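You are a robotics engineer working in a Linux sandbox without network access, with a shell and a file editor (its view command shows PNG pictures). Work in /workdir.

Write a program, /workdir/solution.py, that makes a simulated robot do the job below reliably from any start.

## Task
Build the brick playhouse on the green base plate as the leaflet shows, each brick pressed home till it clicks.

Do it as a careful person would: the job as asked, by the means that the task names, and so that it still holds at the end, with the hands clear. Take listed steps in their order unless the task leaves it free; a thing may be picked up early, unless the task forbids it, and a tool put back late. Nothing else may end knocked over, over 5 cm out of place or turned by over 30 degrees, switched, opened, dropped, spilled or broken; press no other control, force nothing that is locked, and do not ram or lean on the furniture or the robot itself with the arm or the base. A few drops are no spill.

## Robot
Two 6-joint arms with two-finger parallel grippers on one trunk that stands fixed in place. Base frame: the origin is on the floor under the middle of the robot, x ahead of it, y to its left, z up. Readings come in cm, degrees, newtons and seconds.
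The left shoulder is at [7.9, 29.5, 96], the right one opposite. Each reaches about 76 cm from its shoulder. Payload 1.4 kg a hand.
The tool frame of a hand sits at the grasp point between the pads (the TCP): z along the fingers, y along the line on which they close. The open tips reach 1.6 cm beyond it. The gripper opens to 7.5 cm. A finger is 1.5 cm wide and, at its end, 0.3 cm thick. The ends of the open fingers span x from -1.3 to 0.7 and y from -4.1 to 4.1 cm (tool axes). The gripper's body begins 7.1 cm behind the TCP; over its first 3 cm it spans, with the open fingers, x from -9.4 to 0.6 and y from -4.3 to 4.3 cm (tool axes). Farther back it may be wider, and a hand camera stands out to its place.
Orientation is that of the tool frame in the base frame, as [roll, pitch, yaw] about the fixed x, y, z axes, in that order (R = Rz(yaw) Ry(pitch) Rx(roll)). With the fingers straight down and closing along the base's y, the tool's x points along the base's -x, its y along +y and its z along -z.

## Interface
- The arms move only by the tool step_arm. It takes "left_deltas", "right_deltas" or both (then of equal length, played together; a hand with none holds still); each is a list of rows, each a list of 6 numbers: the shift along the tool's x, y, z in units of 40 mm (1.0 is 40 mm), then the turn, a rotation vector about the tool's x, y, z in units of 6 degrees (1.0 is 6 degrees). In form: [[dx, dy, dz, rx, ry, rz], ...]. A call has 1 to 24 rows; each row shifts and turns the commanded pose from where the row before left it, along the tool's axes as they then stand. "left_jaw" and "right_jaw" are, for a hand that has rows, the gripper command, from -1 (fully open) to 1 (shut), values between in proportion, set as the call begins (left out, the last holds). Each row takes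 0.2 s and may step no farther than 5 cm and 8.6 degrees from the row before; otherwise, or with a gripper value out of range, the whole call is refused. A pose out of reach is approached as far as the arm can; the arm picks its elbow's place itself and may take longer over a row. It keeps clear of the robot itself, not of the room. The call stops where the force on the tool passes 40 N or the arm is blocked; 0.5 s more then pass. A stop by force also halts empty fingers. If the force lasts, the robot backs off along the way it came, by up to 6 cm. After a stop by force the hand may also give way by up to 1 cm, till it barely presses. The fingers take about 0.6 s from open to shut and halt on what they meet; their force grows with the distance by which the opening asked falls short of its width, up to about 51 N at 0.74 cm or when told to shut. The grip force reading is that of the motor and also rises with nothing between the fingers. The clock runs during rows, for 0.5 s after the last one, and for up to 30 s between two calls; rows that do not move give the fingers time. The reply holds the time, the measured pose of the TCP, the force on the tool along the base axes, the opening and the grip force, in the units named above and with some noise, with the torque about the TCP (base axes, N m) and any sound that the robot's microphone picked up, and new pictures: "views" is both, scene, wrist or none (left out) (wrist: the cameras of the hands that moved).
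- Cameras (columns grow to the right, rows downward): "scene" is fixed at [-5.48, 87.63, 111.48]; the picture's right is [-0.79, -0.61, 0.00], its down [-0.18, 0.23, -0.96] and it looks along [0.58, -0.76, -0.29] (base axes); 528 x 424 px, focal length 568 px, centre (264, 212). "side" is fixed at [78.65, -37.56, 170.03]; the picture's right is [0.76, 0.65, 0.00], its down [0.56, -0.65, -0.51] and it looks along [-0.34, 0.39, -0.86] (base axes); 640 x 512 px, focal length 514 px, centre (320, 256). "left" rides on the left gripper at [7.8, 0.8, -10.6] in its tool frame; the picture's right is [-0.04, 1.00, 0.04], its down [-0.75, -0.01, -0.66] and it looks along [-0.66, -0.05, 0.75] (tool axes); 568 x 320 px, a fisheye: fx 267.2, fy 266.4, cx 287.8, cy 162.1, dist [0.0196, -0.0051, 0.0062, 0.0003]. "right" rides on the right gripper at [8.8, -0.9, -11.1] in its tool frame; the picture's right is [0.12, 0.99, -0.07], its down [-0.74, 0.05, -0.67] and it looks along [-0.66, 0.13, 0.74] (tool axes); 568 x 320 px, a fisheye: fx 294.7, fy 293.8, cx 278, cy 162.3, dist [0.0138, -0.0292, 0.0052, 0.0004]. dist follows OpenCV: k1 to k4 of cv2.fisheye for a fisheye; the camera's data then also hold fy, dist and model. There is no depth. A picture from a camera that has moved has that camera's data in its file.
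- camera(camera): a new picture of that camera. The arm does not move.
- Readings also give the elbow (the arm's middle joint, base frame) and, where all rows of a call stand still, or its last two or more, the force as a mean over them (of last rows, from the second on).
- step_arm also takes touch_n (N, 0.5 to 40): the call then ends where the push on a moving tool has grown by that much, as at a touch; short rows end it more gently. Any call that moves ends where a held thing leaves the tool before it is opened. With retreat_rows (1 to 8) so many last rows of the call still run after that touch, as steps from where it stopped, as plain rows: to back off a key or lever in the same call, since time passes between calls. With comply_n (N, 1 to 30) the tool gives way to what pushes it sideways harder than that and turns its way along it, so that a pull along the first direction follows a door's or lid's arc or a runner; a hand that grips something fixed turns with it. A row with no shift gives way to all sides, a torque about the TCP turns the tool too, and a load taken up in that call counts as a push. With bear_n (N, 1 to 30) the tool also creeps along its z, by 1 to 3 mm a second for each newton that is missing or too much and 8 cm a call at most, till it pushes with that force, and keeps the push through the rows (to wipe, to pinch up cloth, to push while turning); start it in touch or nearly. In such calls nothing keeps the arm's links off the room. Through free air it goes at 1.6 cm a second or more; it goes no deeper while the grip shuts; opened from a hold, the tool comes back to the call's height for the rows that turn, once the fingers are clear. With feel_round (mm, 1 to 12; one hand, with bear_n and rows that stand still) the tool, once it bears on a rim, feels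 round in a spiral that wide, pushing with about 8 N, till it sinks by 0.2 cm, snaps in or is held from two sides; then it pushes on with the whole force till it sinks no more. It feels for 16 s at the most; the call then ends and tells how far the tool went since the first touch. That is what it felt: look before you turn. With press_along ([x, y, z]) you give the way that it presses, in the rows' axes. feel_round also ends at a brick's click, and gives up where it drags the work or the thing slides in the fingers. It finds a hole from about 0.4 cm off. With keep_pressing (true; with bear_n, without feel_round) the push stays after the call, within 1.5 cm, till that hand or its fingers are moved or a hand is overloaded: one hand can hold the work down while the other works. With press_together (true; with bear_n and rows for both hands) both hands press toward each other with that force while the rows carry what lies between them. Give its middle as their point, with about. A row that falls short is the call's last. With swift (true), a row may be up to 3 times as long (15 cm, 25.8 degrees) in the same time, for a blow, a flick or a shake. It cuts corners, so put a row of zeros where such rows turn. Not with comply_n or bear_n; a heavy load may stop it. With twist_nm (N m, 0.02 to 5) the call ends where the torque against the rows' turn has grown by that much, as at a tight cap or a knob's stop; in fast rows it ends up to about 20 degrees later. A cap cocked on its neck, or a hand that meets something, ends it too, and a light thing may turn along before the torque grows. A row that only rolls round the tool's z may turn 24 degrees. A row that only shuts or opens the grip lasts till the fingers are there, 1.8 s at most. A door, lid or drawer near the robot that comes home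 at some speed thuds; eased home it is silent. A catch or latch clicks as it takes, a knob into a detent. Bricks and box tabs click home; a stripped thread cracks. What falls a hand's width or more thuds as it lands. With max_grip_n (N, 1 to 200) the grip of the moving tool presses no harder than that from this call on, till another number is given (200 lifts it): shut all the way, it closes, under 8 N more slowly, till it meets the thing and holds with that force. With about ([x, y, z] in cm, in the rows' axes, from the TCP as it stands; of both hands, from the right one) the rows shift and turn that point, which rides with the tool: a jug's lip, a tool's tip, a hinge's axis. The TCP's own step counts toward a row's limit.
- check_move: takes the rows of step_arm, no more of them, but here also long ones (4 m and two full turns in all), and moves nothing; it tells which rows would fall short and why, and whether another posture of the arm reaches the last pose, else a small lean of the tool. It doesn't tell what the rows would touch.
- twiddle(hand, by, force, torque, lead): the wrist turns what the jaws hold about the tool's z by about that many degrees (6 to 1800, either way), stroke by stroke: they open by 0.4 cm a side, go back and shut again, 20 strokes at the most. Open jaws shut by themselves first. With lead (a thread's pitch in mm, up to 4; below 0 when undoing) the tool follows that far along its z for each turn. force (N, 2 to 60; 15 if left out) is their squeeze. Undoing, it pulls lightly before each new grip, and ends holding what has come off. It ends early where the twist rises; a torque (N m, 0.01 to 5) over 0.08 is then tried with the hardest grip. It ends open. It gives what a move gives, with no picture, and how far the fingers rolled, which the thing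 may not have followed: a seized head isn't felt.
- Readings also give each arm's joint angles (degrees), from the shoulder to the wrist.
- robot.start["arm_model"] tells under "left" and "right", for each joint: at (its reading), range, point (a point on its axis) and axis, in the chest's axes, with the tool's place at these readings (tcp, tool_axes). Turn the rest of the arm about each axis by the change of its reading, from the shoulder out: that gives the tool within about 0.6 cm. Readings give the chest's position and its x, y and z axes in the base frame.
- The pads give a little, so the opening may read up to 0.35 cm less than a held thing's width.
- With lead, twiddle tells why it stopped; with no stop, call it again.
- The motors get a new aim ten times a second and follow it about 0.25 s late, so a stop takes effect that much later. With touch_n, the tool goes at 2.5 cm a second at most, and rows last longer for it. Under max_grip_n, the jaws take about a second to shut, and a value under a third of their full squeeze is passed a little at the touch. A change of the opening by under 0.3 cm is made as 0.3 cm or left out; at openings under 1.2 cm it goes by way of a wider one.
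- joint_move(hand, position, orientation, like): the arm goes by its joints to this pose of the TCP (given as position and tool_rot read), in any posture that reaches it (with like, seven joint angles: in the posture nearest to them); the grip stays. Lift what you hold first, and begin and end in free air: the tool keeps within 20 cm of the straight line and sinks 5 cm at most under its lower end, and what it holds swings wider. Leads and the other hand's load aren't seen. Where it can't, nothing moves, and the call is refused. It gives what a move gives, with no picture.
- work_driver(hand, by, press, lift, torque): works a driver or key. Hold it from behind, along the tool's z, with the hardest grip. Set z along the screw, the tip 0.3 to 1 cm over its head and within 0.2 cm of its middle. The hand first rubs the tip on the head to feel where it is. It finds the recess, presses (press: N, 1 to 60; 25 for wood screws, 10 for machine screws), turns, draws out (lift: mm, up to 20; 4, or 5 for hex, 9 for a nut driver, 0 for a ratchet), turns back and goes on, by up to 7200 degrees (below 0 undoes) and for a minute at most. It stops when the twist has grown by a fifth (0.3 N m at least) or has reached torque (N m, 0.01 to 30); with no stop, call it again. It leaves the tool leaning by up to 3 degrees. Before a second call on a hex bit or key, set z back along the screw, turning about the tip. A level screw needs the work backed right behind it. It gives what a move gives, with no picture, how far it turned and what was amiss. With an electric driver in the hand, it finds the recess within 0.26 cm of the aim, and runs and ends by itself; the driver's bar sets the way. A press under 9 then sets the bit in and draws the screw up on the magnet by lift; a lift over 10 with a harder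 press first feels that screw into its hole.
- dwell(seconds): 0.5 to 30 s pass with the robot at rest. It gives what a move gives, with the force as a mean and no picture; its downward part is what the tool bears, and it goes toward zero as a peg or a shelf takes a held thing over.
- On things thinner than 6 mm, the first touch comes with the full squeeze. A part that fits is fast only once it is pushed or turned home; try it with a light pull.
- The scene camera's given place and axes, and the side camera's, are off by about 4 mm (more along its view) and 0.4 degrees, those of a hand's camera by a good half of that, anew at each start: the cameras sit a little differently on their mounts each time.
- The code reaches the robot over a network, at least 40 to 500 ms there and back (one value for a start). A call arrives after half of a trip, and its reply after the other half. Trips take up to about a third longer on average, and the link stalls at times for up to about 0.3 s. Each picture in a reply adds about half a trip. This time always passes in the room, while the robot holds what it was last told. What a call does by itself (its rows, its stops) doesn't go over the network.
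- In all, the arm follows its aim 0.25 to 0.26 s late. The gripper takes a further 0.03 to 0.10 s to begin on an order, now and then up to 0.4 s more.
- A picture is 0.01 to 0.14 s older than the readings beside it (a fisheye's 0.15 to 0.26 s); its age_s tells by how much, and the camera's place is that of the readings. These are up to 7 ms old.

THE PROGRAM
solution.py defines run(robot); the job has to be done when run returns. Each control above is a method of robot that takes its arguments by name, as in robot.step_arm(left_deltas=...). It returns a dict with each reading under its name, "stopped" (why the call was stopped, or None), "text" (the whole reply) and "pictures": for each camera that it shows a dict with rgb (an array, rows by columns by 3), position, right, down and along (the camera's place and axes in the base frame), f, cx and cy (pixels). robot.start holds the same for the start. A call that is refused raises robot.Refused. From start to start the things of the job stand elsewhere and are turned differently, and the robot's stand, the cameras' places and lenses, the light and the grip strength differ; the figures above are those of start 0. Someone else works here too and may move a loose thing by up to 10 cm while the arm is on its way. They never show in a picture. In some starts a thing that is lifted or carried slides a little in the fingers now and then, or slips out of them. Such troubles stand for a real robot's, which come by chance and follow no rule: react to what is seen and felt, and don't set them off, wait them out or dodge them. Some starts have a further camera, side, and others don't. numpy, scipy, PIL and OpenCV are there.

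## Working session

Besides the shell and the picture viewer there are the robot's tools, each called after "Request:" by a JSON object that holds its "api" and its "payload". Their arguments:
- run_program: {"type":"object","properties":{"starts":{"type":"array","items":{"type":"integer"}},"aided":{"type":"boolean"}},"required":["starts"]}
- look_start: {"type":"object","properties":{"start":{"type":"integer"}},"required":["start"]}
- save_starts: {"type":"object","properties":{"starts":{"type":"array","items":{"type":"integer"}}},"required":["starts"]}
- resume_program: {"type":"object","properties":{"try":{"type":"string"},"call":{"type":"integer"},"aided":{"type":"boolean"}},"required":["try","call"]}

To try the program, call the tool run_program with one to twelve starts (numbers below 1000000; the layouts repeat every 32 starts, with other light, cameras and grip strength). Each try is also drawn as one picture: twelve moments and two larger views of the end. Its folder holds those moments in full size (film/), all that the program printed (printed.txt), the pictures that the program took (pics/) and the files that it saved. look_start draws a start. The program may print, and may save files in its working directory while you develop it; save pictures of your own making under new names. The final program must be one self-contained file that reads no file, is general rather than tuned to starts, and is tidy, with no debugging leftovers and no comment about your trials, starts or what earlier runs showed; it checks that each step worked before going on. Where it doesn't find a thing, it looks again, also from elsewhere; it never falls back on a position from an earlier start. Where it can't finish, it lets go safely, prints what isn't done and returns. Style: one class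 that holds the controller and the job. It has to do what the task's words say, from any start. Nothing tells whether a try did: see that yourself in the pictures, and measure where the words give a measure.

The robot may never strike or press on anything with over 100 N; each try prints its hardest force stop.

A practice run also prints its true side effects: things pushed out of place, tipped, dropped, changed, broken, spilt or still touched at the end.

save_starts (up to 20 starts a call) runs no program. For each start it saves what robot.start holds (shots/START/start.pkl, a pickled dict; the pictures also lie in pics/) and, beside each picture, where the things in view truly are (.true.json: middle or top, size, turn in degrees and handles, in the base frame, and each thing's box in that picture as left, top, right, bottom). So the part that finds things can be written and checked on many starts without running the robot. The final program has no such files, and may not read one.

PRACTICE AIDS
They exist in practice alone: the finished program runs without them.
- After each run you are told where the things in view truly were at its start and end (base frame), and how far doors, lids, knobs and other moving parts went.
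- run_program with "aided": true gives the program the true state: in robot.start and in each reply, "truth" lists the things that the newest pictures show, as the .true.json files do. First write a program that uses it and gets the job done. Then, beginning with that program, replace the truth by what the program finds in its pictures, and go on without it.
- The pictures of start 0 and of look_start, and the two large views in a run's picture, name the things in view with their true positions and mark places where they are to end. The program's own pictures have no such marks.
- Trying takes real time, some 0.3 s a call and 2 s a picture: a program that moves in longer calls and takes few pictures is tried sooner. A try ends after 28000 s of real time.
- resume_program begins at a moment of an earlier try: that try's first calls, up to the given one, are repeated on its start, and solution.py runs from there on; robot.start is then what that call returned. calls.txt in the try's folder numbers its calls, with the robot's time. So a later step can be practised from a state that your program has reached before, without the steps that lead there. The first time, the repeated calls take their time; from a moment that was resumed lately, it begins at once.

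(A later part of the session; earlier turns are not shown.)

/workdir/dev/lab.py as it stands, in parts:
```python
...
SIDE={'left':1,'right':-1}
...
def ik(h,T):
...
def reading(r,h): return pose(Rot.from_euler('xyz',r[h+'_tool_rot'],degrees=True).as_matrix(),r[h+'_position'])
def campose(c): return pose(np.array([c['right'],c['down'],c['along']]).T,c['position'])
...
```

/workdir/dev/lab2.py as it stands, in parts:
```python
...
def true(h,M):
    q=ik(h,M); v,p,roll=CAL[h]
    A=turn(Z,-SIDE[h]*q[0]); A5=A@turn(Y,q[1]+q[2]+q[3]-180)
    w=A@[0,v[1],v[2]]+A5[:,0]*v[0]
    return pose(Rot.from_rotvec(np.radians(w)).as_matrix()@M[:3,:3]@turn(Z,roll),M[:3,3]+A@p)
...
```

View /workdir/v/b.png

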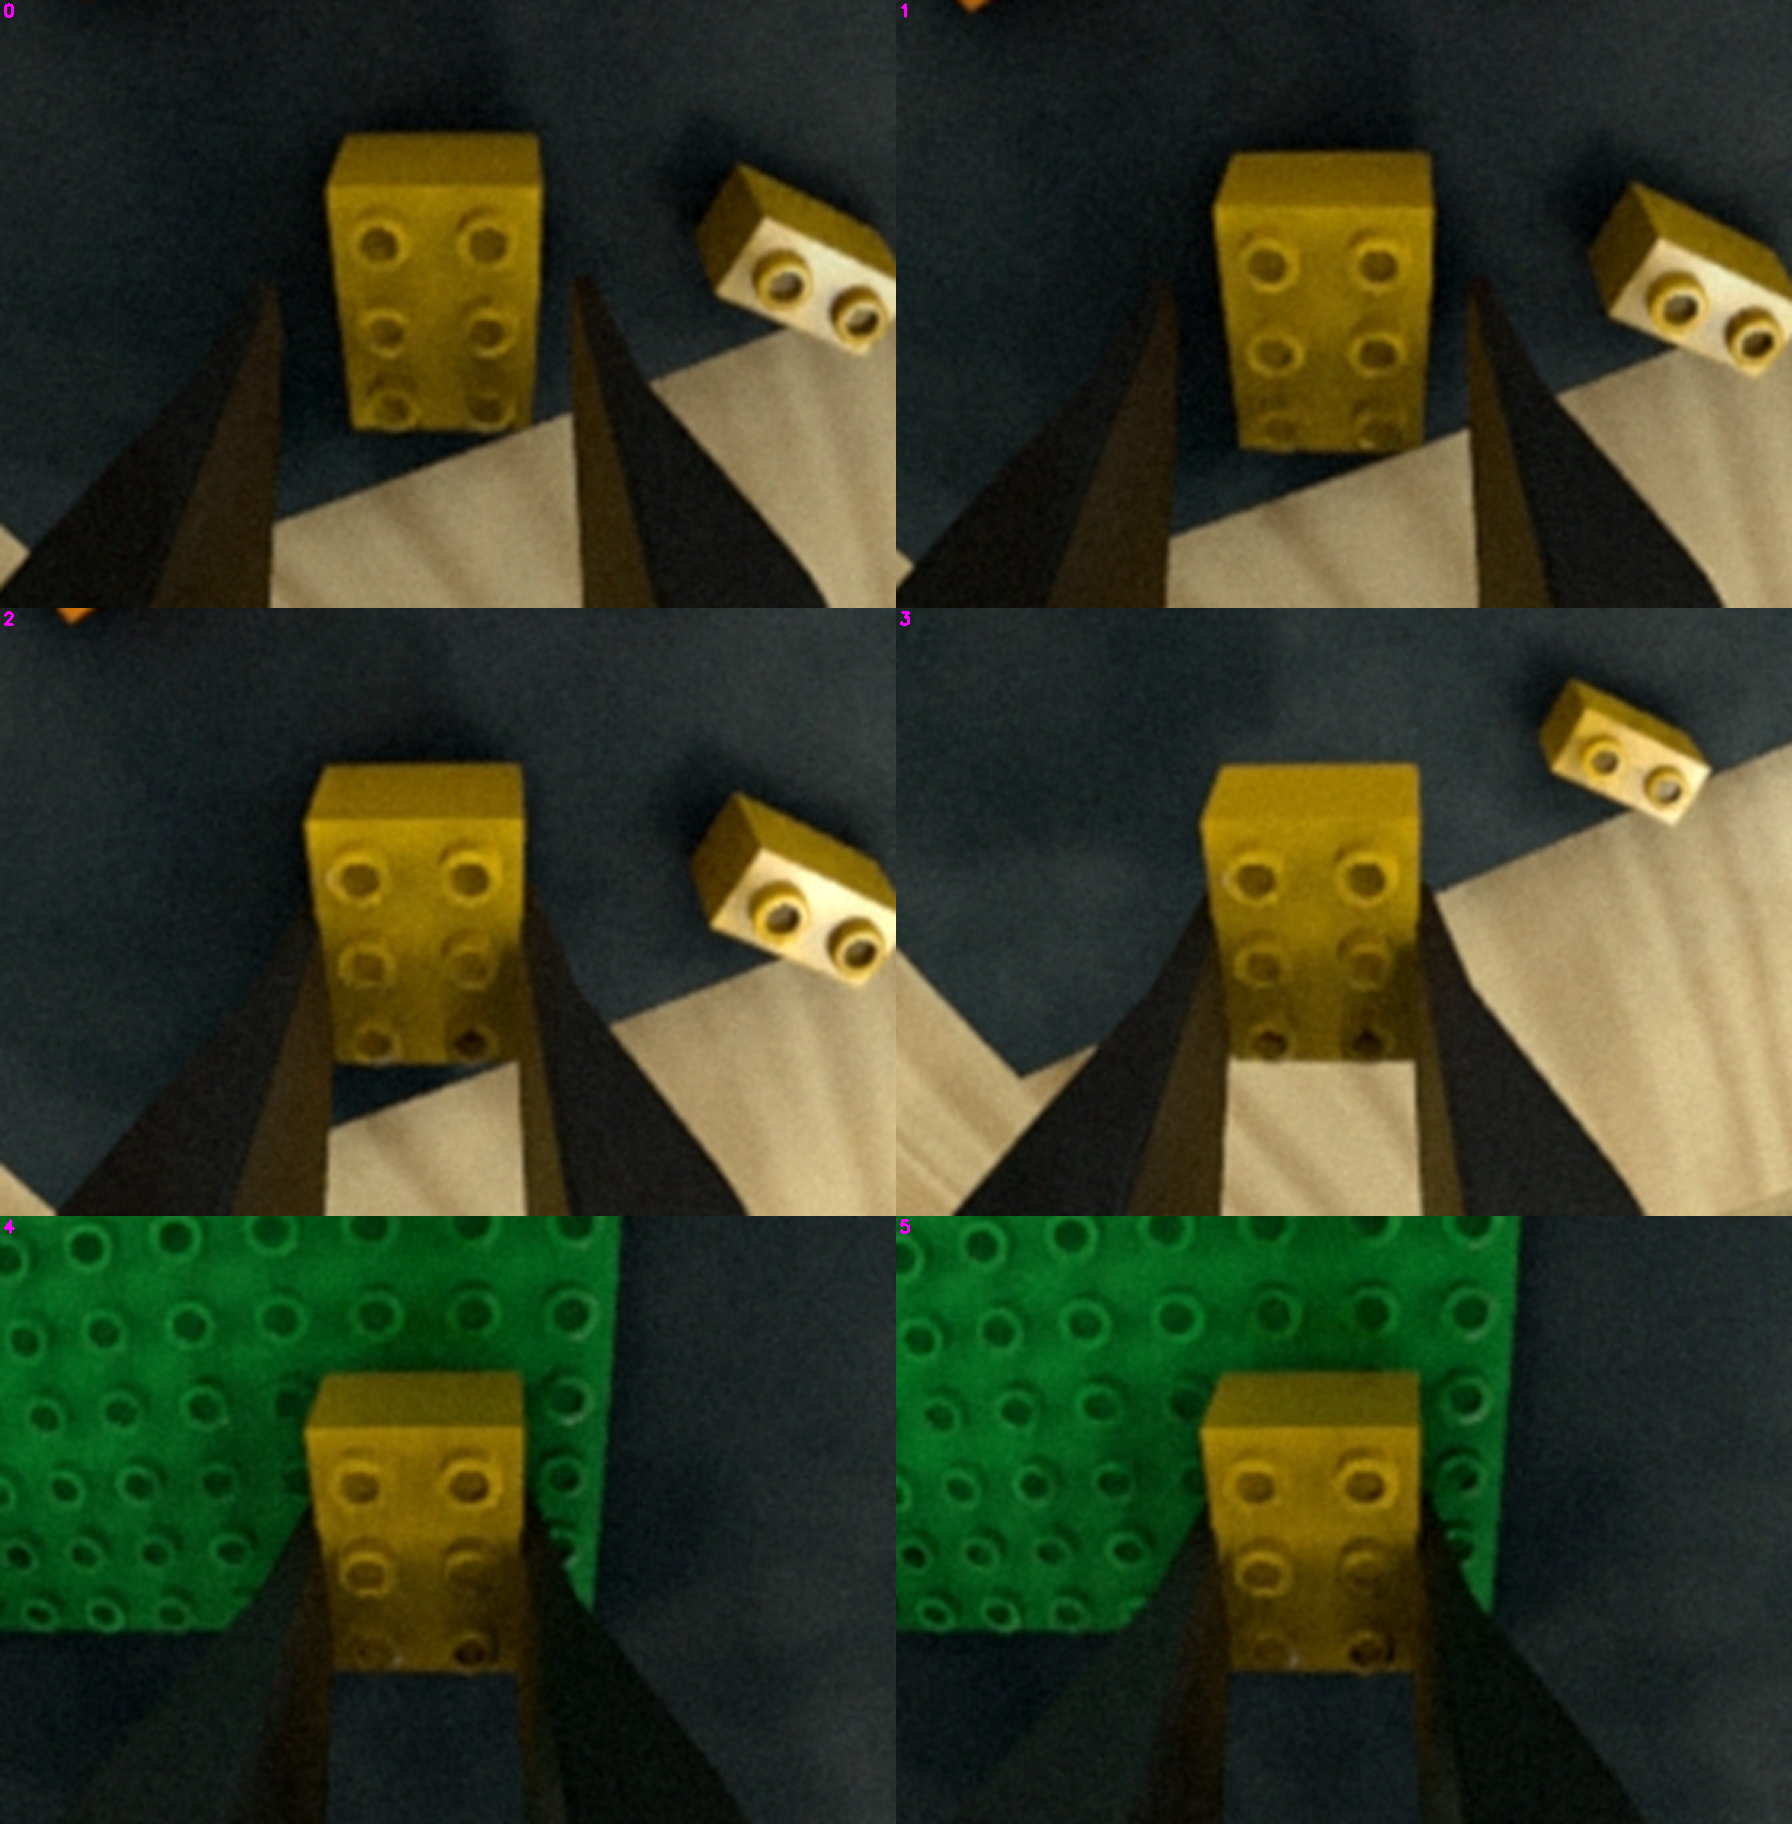

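View /workdir/v/a.png

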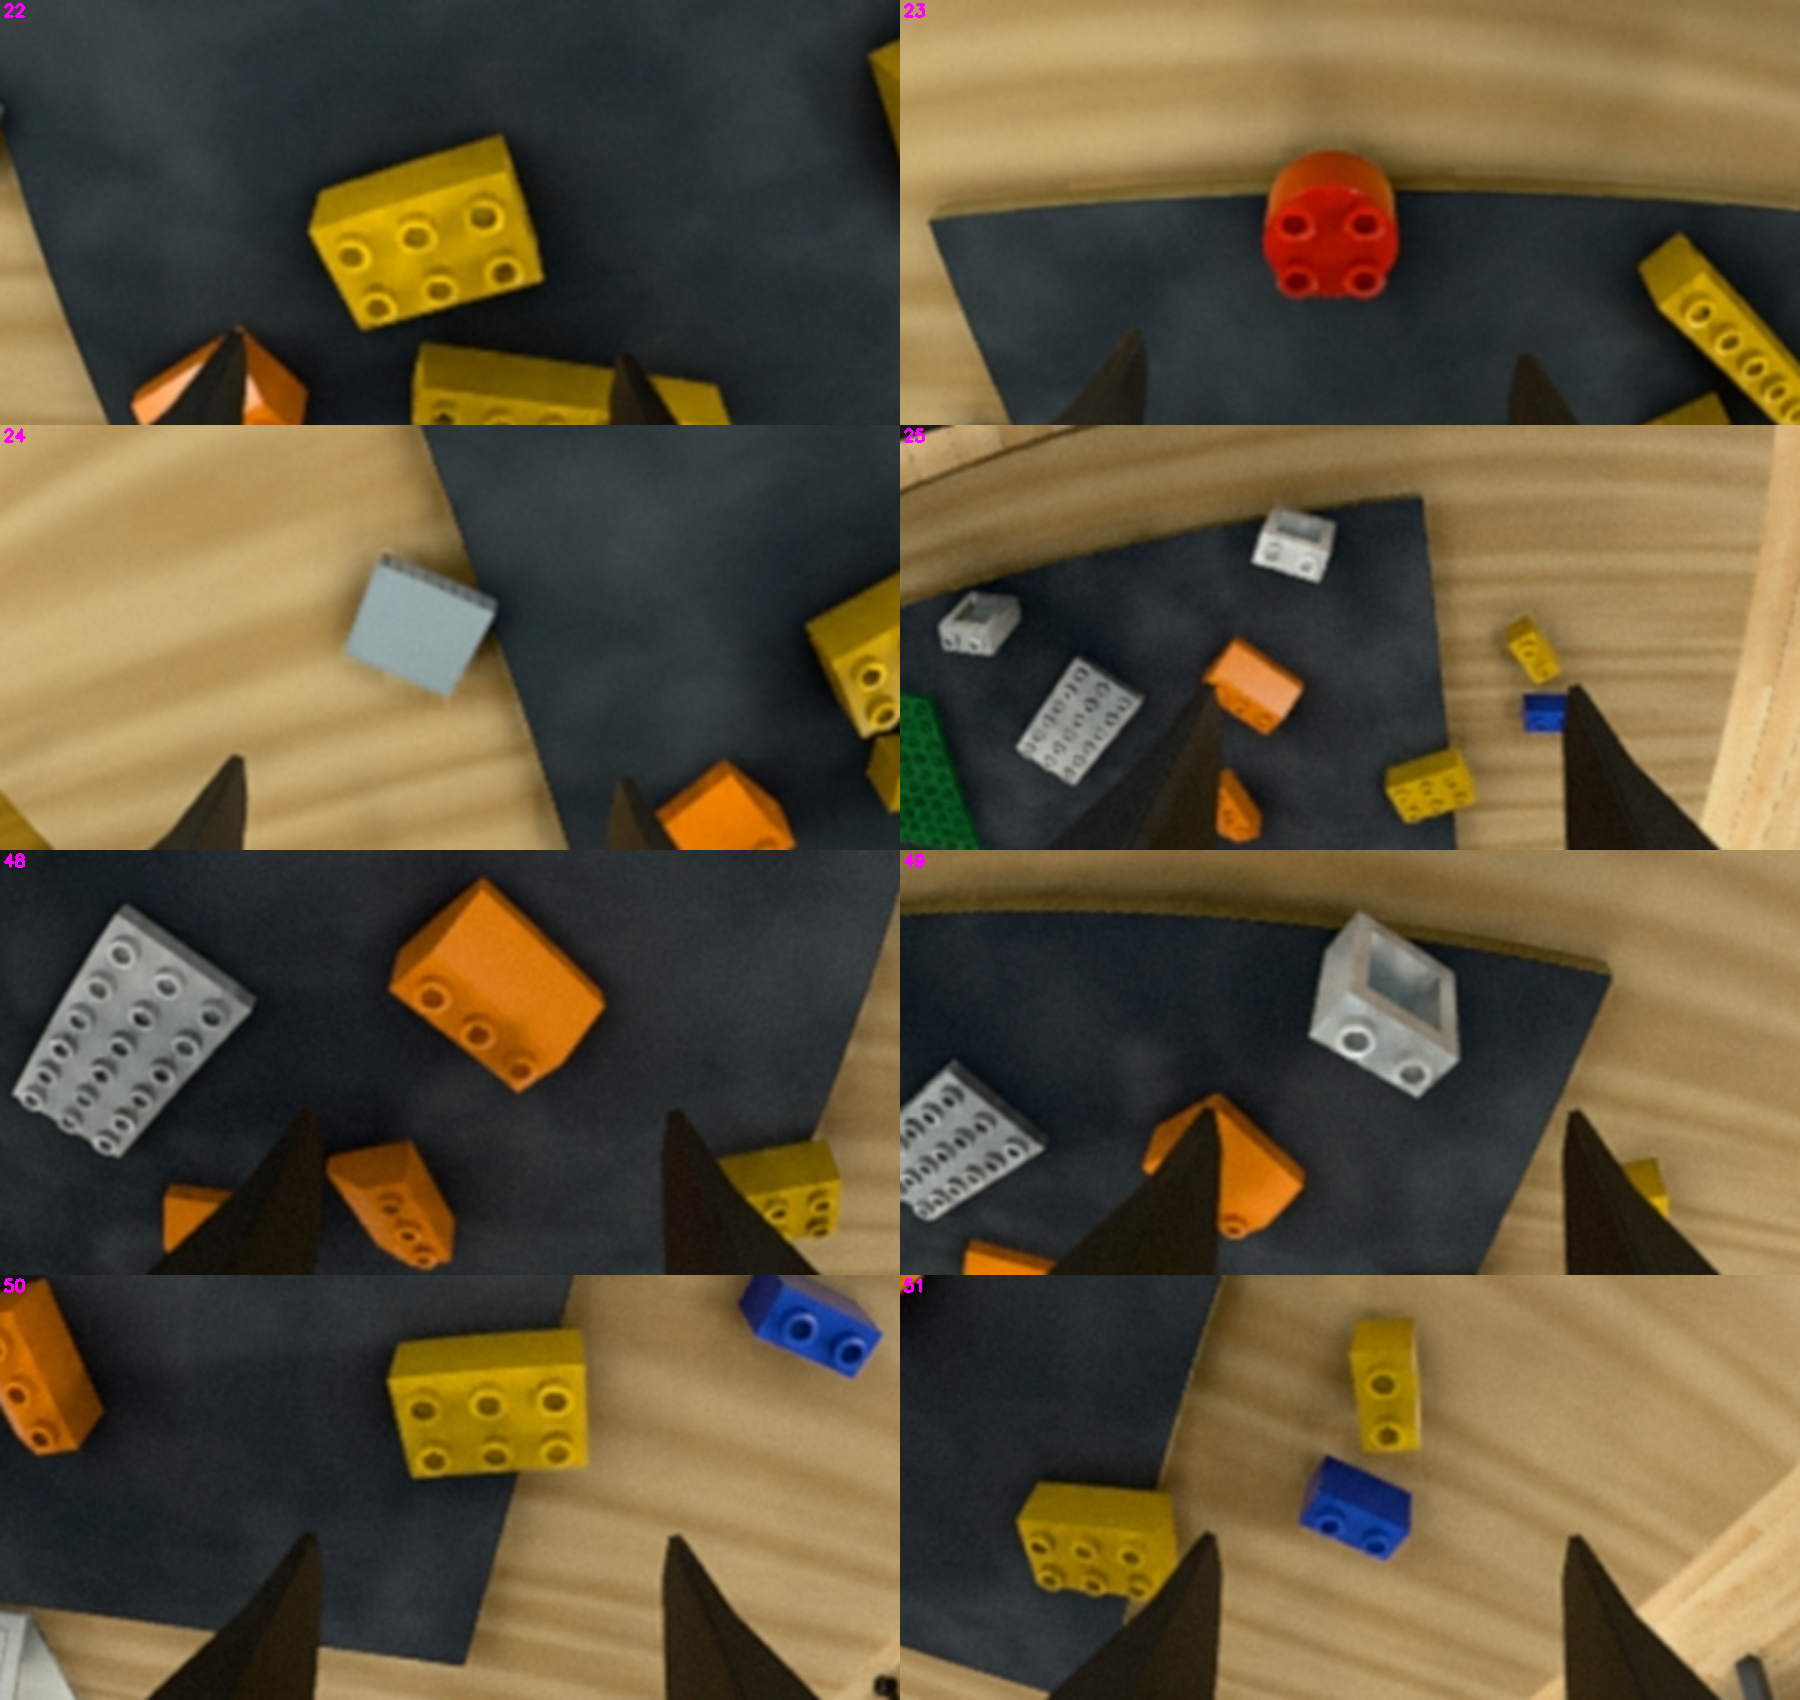

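```bash
cd /workdir/dev && cat ../runs/011_start5/printed.txt | cut -c1-170 | head -8; cat > /tmp/t.py <<'E'
import sys; sys.path.insert(0,'/workdir/dev')
from lab import *
import json,glob,collections
S=collections.defaultdict(set)
for f in glob.glob('/workdir/shots/*/pics/*scene*.true.json'):
    for t in json.load(open(f))['things']:
        if t['tilt']==0: S[t['name']].add(tuple(t['size']))
for k,v in S.items(): print(k,v)
for s in (5,12,14):
    L=pickle.load(open(f'/workdir/runs/006_start{s}/log.pkl','rb'))
    for h in SIDE:
        prev=None; D=[];E=[]
        for l in L:
            if l['h']!=h: continue
            q=ik(h,l['cmd']); qm=ik(h,reading(l['r'],h))
            if prev is not None: D.append(q-prev); E.append(qm-q)
            prev=q
        D=np.array(D);E=np.array(E)
        print(s,h,' | '.join('%.2f(%.2f) %.2f(%.2f)'%(np.median(E[D[:,j]>3,j]),E[D[:,j]>3,j].std(),np.median(E[D[:,j]<-3,j]),E[D[:,j]<-3,j].std()) for j in range(6)))
    if s==5:
        for l in L:
            if l['r']['pictures']: print(l['h'],l['cmd'][:3,3],l['cmd'][:3,2],campose(l['r']['pictures'][l['h']])[:3,3]); break
print(L[0]['r'].keys()); print({k:v for k,v in L[3]['r']['pictures'][L[3]['h']].items() if k!='rgb'}); print(L[3]['r']['right_tool_rot'],L[3]['r']['right_position'])
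E
python /tmp/t.py
```

```text
0.1 (3, 0) 3 over [-0.1  0.   0.7] touch [ 0.01 -0.03 -0.41] wig [ 0.01 -0.03 -0.41] [-0.1  0.   0.4] 9N [ 0.06  0.01 -0.53] [0.  0.  0.3] z 77.34 7.97 
0.2 (3, 0) 4 over [ 0.  -0.   0.7] touch [ 0.11  0.08 -0.34] wig [ 0.11  0.08 -0.34] [-0.1 -0.1  0.3] 9N [ 0.11  0.07 -0.42] [-0.1  0.   0.3] z 77.36 7.92 
0.3 (3, 0) 5 over [0.  0.  0.4] touch [ 0.15  0.02 -0.13] wig [ 0.15  0.02 -0.13] [ 0.  -0.   0.3] 9N [ 0.15  0.05 -0.2 ] [ 0.  -0.   0.3] z 77.34 7.64 
0.4 (3, 0) 5 over [ 0.  -0.   0.6] touch [ 0.01  0.17 -0.33] wig [ 0.01  0.17 -0.33] [ 0.  -0.   0.3] 9N [ 0.03  0.15 -0.43] [ 0.  -0.   0.3] z 77.32 8.67 
0.1 (3, 1.5) 3 over [0.  0.  0.5] touch [-0.06  0.07 -0.29] wig [-0.02  0.01 -0.27] [ 0.  -0.1  0.3] 9N [ 0.03 -0.   -0.35] [0.  0.  0.3] z 77.33 8.61 
0.2 (3, 1.5) 2 over [ 0.  -0.   0.6] touch [ 0.08  0.02 -0.29] wig [ 0.12 -0.05 -0.28] [ 0.  -0.   0.3] 9N [ 0.13  0.04 -0.39] [ 0.  -0.   0.3] z 77.33 8.75 
0.3 (3, 1.5) 5 over [-0.1  0.   0.8] touch [ 0.01  0.06 -0.55] wig [ 0.02 -0.07 -0.51] [0.  0.  0.3] 9N [ 0.04  0.   -0.62] [0.  0.  0.3] z 77.37 6.95 
0.4 (3, 1.5) 5 over [0.  0.  0.6] touch [-0.14  0.04 -0.26] wig [-0.06  0.09 -0.28] [0.  0.  0.3] 9N [-0.05  0.12 -0.39] [0.  0.  0.3] z 77.33 8.15 
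green base plate {(16.0, 12.8, 1.1)}
yellow two-by-three brick {(4.8, 3.2, 2.3)}
yellow one-by-two brick {(3.2, 1.6, 2.3)}
grey two-by-two building tile {(3.2, 3.2, 0.6)}
blue one-by-two brick {(3.2, 1.6, 2.3)}
yellow one-by-six brick {(9.6, 1.6, 2.3)}
red round brick {(3.2, 3.2, 2.3)}
white one-by-two window frame {(3.2, 1.6, 4.3)}
white three-by-six building plate {(9.6, 4.8, 1.1)}
orange two-by-three sloped brick {(3.2, 4.8, 2.3)}
5 left -0.13(0.14) 0.14(0.13) | -0.53(0.23) 0.06(0.32) | 0.19(0.18) 0.69(0.35) | -0.42(0.31) -0.11(0.22) | -0.08(0.10) 0.19(0.18) | 0.01(0.14) 0.24(0.10)
5 right -0.11(0.13) 0.03(0.08) | -0.48(0.24) 0.40(0.15) | -0.09(0.22) 0.28(0.48) | 0.02(0.35) -0.01(0.26) | -0.15(0.08) 0.08(0.11) | -0.10(0.14) 0.06(0.15)
right [ 25.19 -10.5  101.51] [-0. -0. -1.] [ 16.81 -10.76 112.58]
12 left -0.17(0.11) -0.01(0.09) | -0.27(0.11) 0.35(0.19) | -0.11(0.18) 0.21(0.19) | -0.09(0.19) 0.03(0.15) | -0.21(0.12) 0.19(0.09) | -0.16(0.19) 0.18(0.10)
12 right -0.05(0.11) 0.10(0.14) | -0.30(0.24) 0.32(0.13) | 0.04(0.13) 0.07(0.61) | -0.15(0.53) 0.11(0.25) | -0.16(0.10) 0.07(0.09) | -0.05(0.13) 0.12(0.13)
14 left -0.20(0.21) 0.11(0.16) | -0.19(0.20) 0.23(0.22) | -0.23(0.34) -0.06(0.36) | 0.05(0.27) -0.02(0.33) | -0.14(0.12) 0.12(0.23) | 0.09(0.22) 0.21(0.19)
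14 right -0.07(0.08) 0.07(0.19) | -0.35(0.30) 0.19(0.27) | 0.29(0.38) 0.36(0.57) | -0.38(0.39) -0.23(0.26) | -0.09(0.08) 0.08(0.06) | 0.04(0.08) 0.10(0.28)
dict_keys(['stopped', 'text', 'time', 'left_position', 'left_tool_rot', 'left_wrist_force', 'left_moment', 'left_finger_gap', 'left_gripper_force', 'left_joint angles', 'left_elbow', 'right_position', 'right_tool_rot', 'right_wrist_force', 'right_moment', 'right_finger_gap', 'right_gripper_force', 'right_joint angles', 'right_elbow', "left joints allow a turn about the tool's z of", 'chest position', 'chest axes', 'truth', 'pictures'])
{'position': array([ 21.91, -15.28, 111.83]), 'right': array([-0.09,  1.  ,  0.03]), 'down': array([0.81, 0.05, 0.59]), 'along': array([ 0.58,  0.08, -0.81]), 'f': 300.3, 'cx': 288.4, 'cy': 165.2, 'fy': 299.4, 'dist': array([ 0.02, -0.02,  0.  ,  0.  ]), 'model': 'fisheye', 'age_s': 0.183}
[179.8, -0.1, 180.0] [29.85, -14.95, 100.8]
```

```bash
cd /workdir/dev && cat > /tmp/t.py <<'E'
import sys; sys.path.insert(0,'/workdir/dev')
from lab import *
import json,glob,collections
S=collections.defaultdict(list); ims=[]
for s in list(range(36))+[64,65,66,67]:
  st=pickle.load(open(f'/workdir/shots/{s}/start.pkl','rb'))
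  for h in SIDE:
    f=glob.glob(f'/workdir/shots/{s}/pics/*{h}*.true.json')[0]
    im=st['pictures'][h]['rgb']
    if s<32 and (h=='left')==(s%2==0): ims.append(cv2.putText(cv2.resize(im[...,::-1],None,fx=.8,fy=.8,interpolation=cv2.INTER_AREA),str(s),(3,16),0,.6,(255,0,255),2))
    for t in json.load(open(f))['things']:
        if 'box' not in t: continue
        x0,y0,x1,y1=t['box']
        if x0<2 or y0<2 or x1>565 or y1>135: continue
        cx,cy=(x0+x1)//2,(y0+y1)//2; r=max(1,min(x1-x0,y1-y0)//5)
        c=np.median(im[cy-r:cy+r+1,cx-r:cx+r+1].reshape(-1,3),0)
        hsv=cv2.cvtColor(c.astype('f4')[None,None],cv2.COLOR_RGB2HSV)[0,0]
        n=t['name'].split(); n=n[0]+(n[-1] if n[0]=='white' else '')
        if n=='red': hsv[0]=(hsv[0]+180)%360-180
        S[n].append(hsv)
for k,v in S.items():
    v=np.array(v); print(k,len(v),*[np.percentile(v[:,i],[0,5,50,95,100]).round(2 if i==1 else 0) for i in range(3)])
cv2.imwrite('/workdir/v/a.png',np.vstack([np.hstack(ims[i:i+4]) for i in range(0,32,4)]))
E
python /tmp/t.py
```

```text
blue 51 [210. 211. 217. 224. 232.] [0.52 0.84 0.93 0.99 0.99] [ 79.  86. 129. 159. 180.]
yellow 89 [33. 36. 43. 49. 51.] [0.72 0.88 0.97 1.   1.  ] [110. 128. 166. 202. 238.]
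whiteframe 43 [ 12.  24.  90. 202. 310.] [0.01 0.03 0.08 0.15 0.19] [ 83. 112. 163. 226. 241.]
whiteplate 20 [ 27.  35. 106. 285. 310.] [0.01 0.03 0.06 0.12 0.12] [131. 160. 192. 231. 239.]
orange 25 [20. 20. 30. 35. 36.] [0.7  0.8  0.96 1.   1.  ] [146. 150. 207. 234. 242.]
grey 14 [140. 151. 199. 248. 249.] [0.04 0.04 0.09 0.14 0.18] [118. 120. 144. 171. 182.]
red 20 [-7. -4.  5. 10. 11.] [0.55 0.61 0.99 1.   1.  ] [106. 114. 152. 180. 185.]
```

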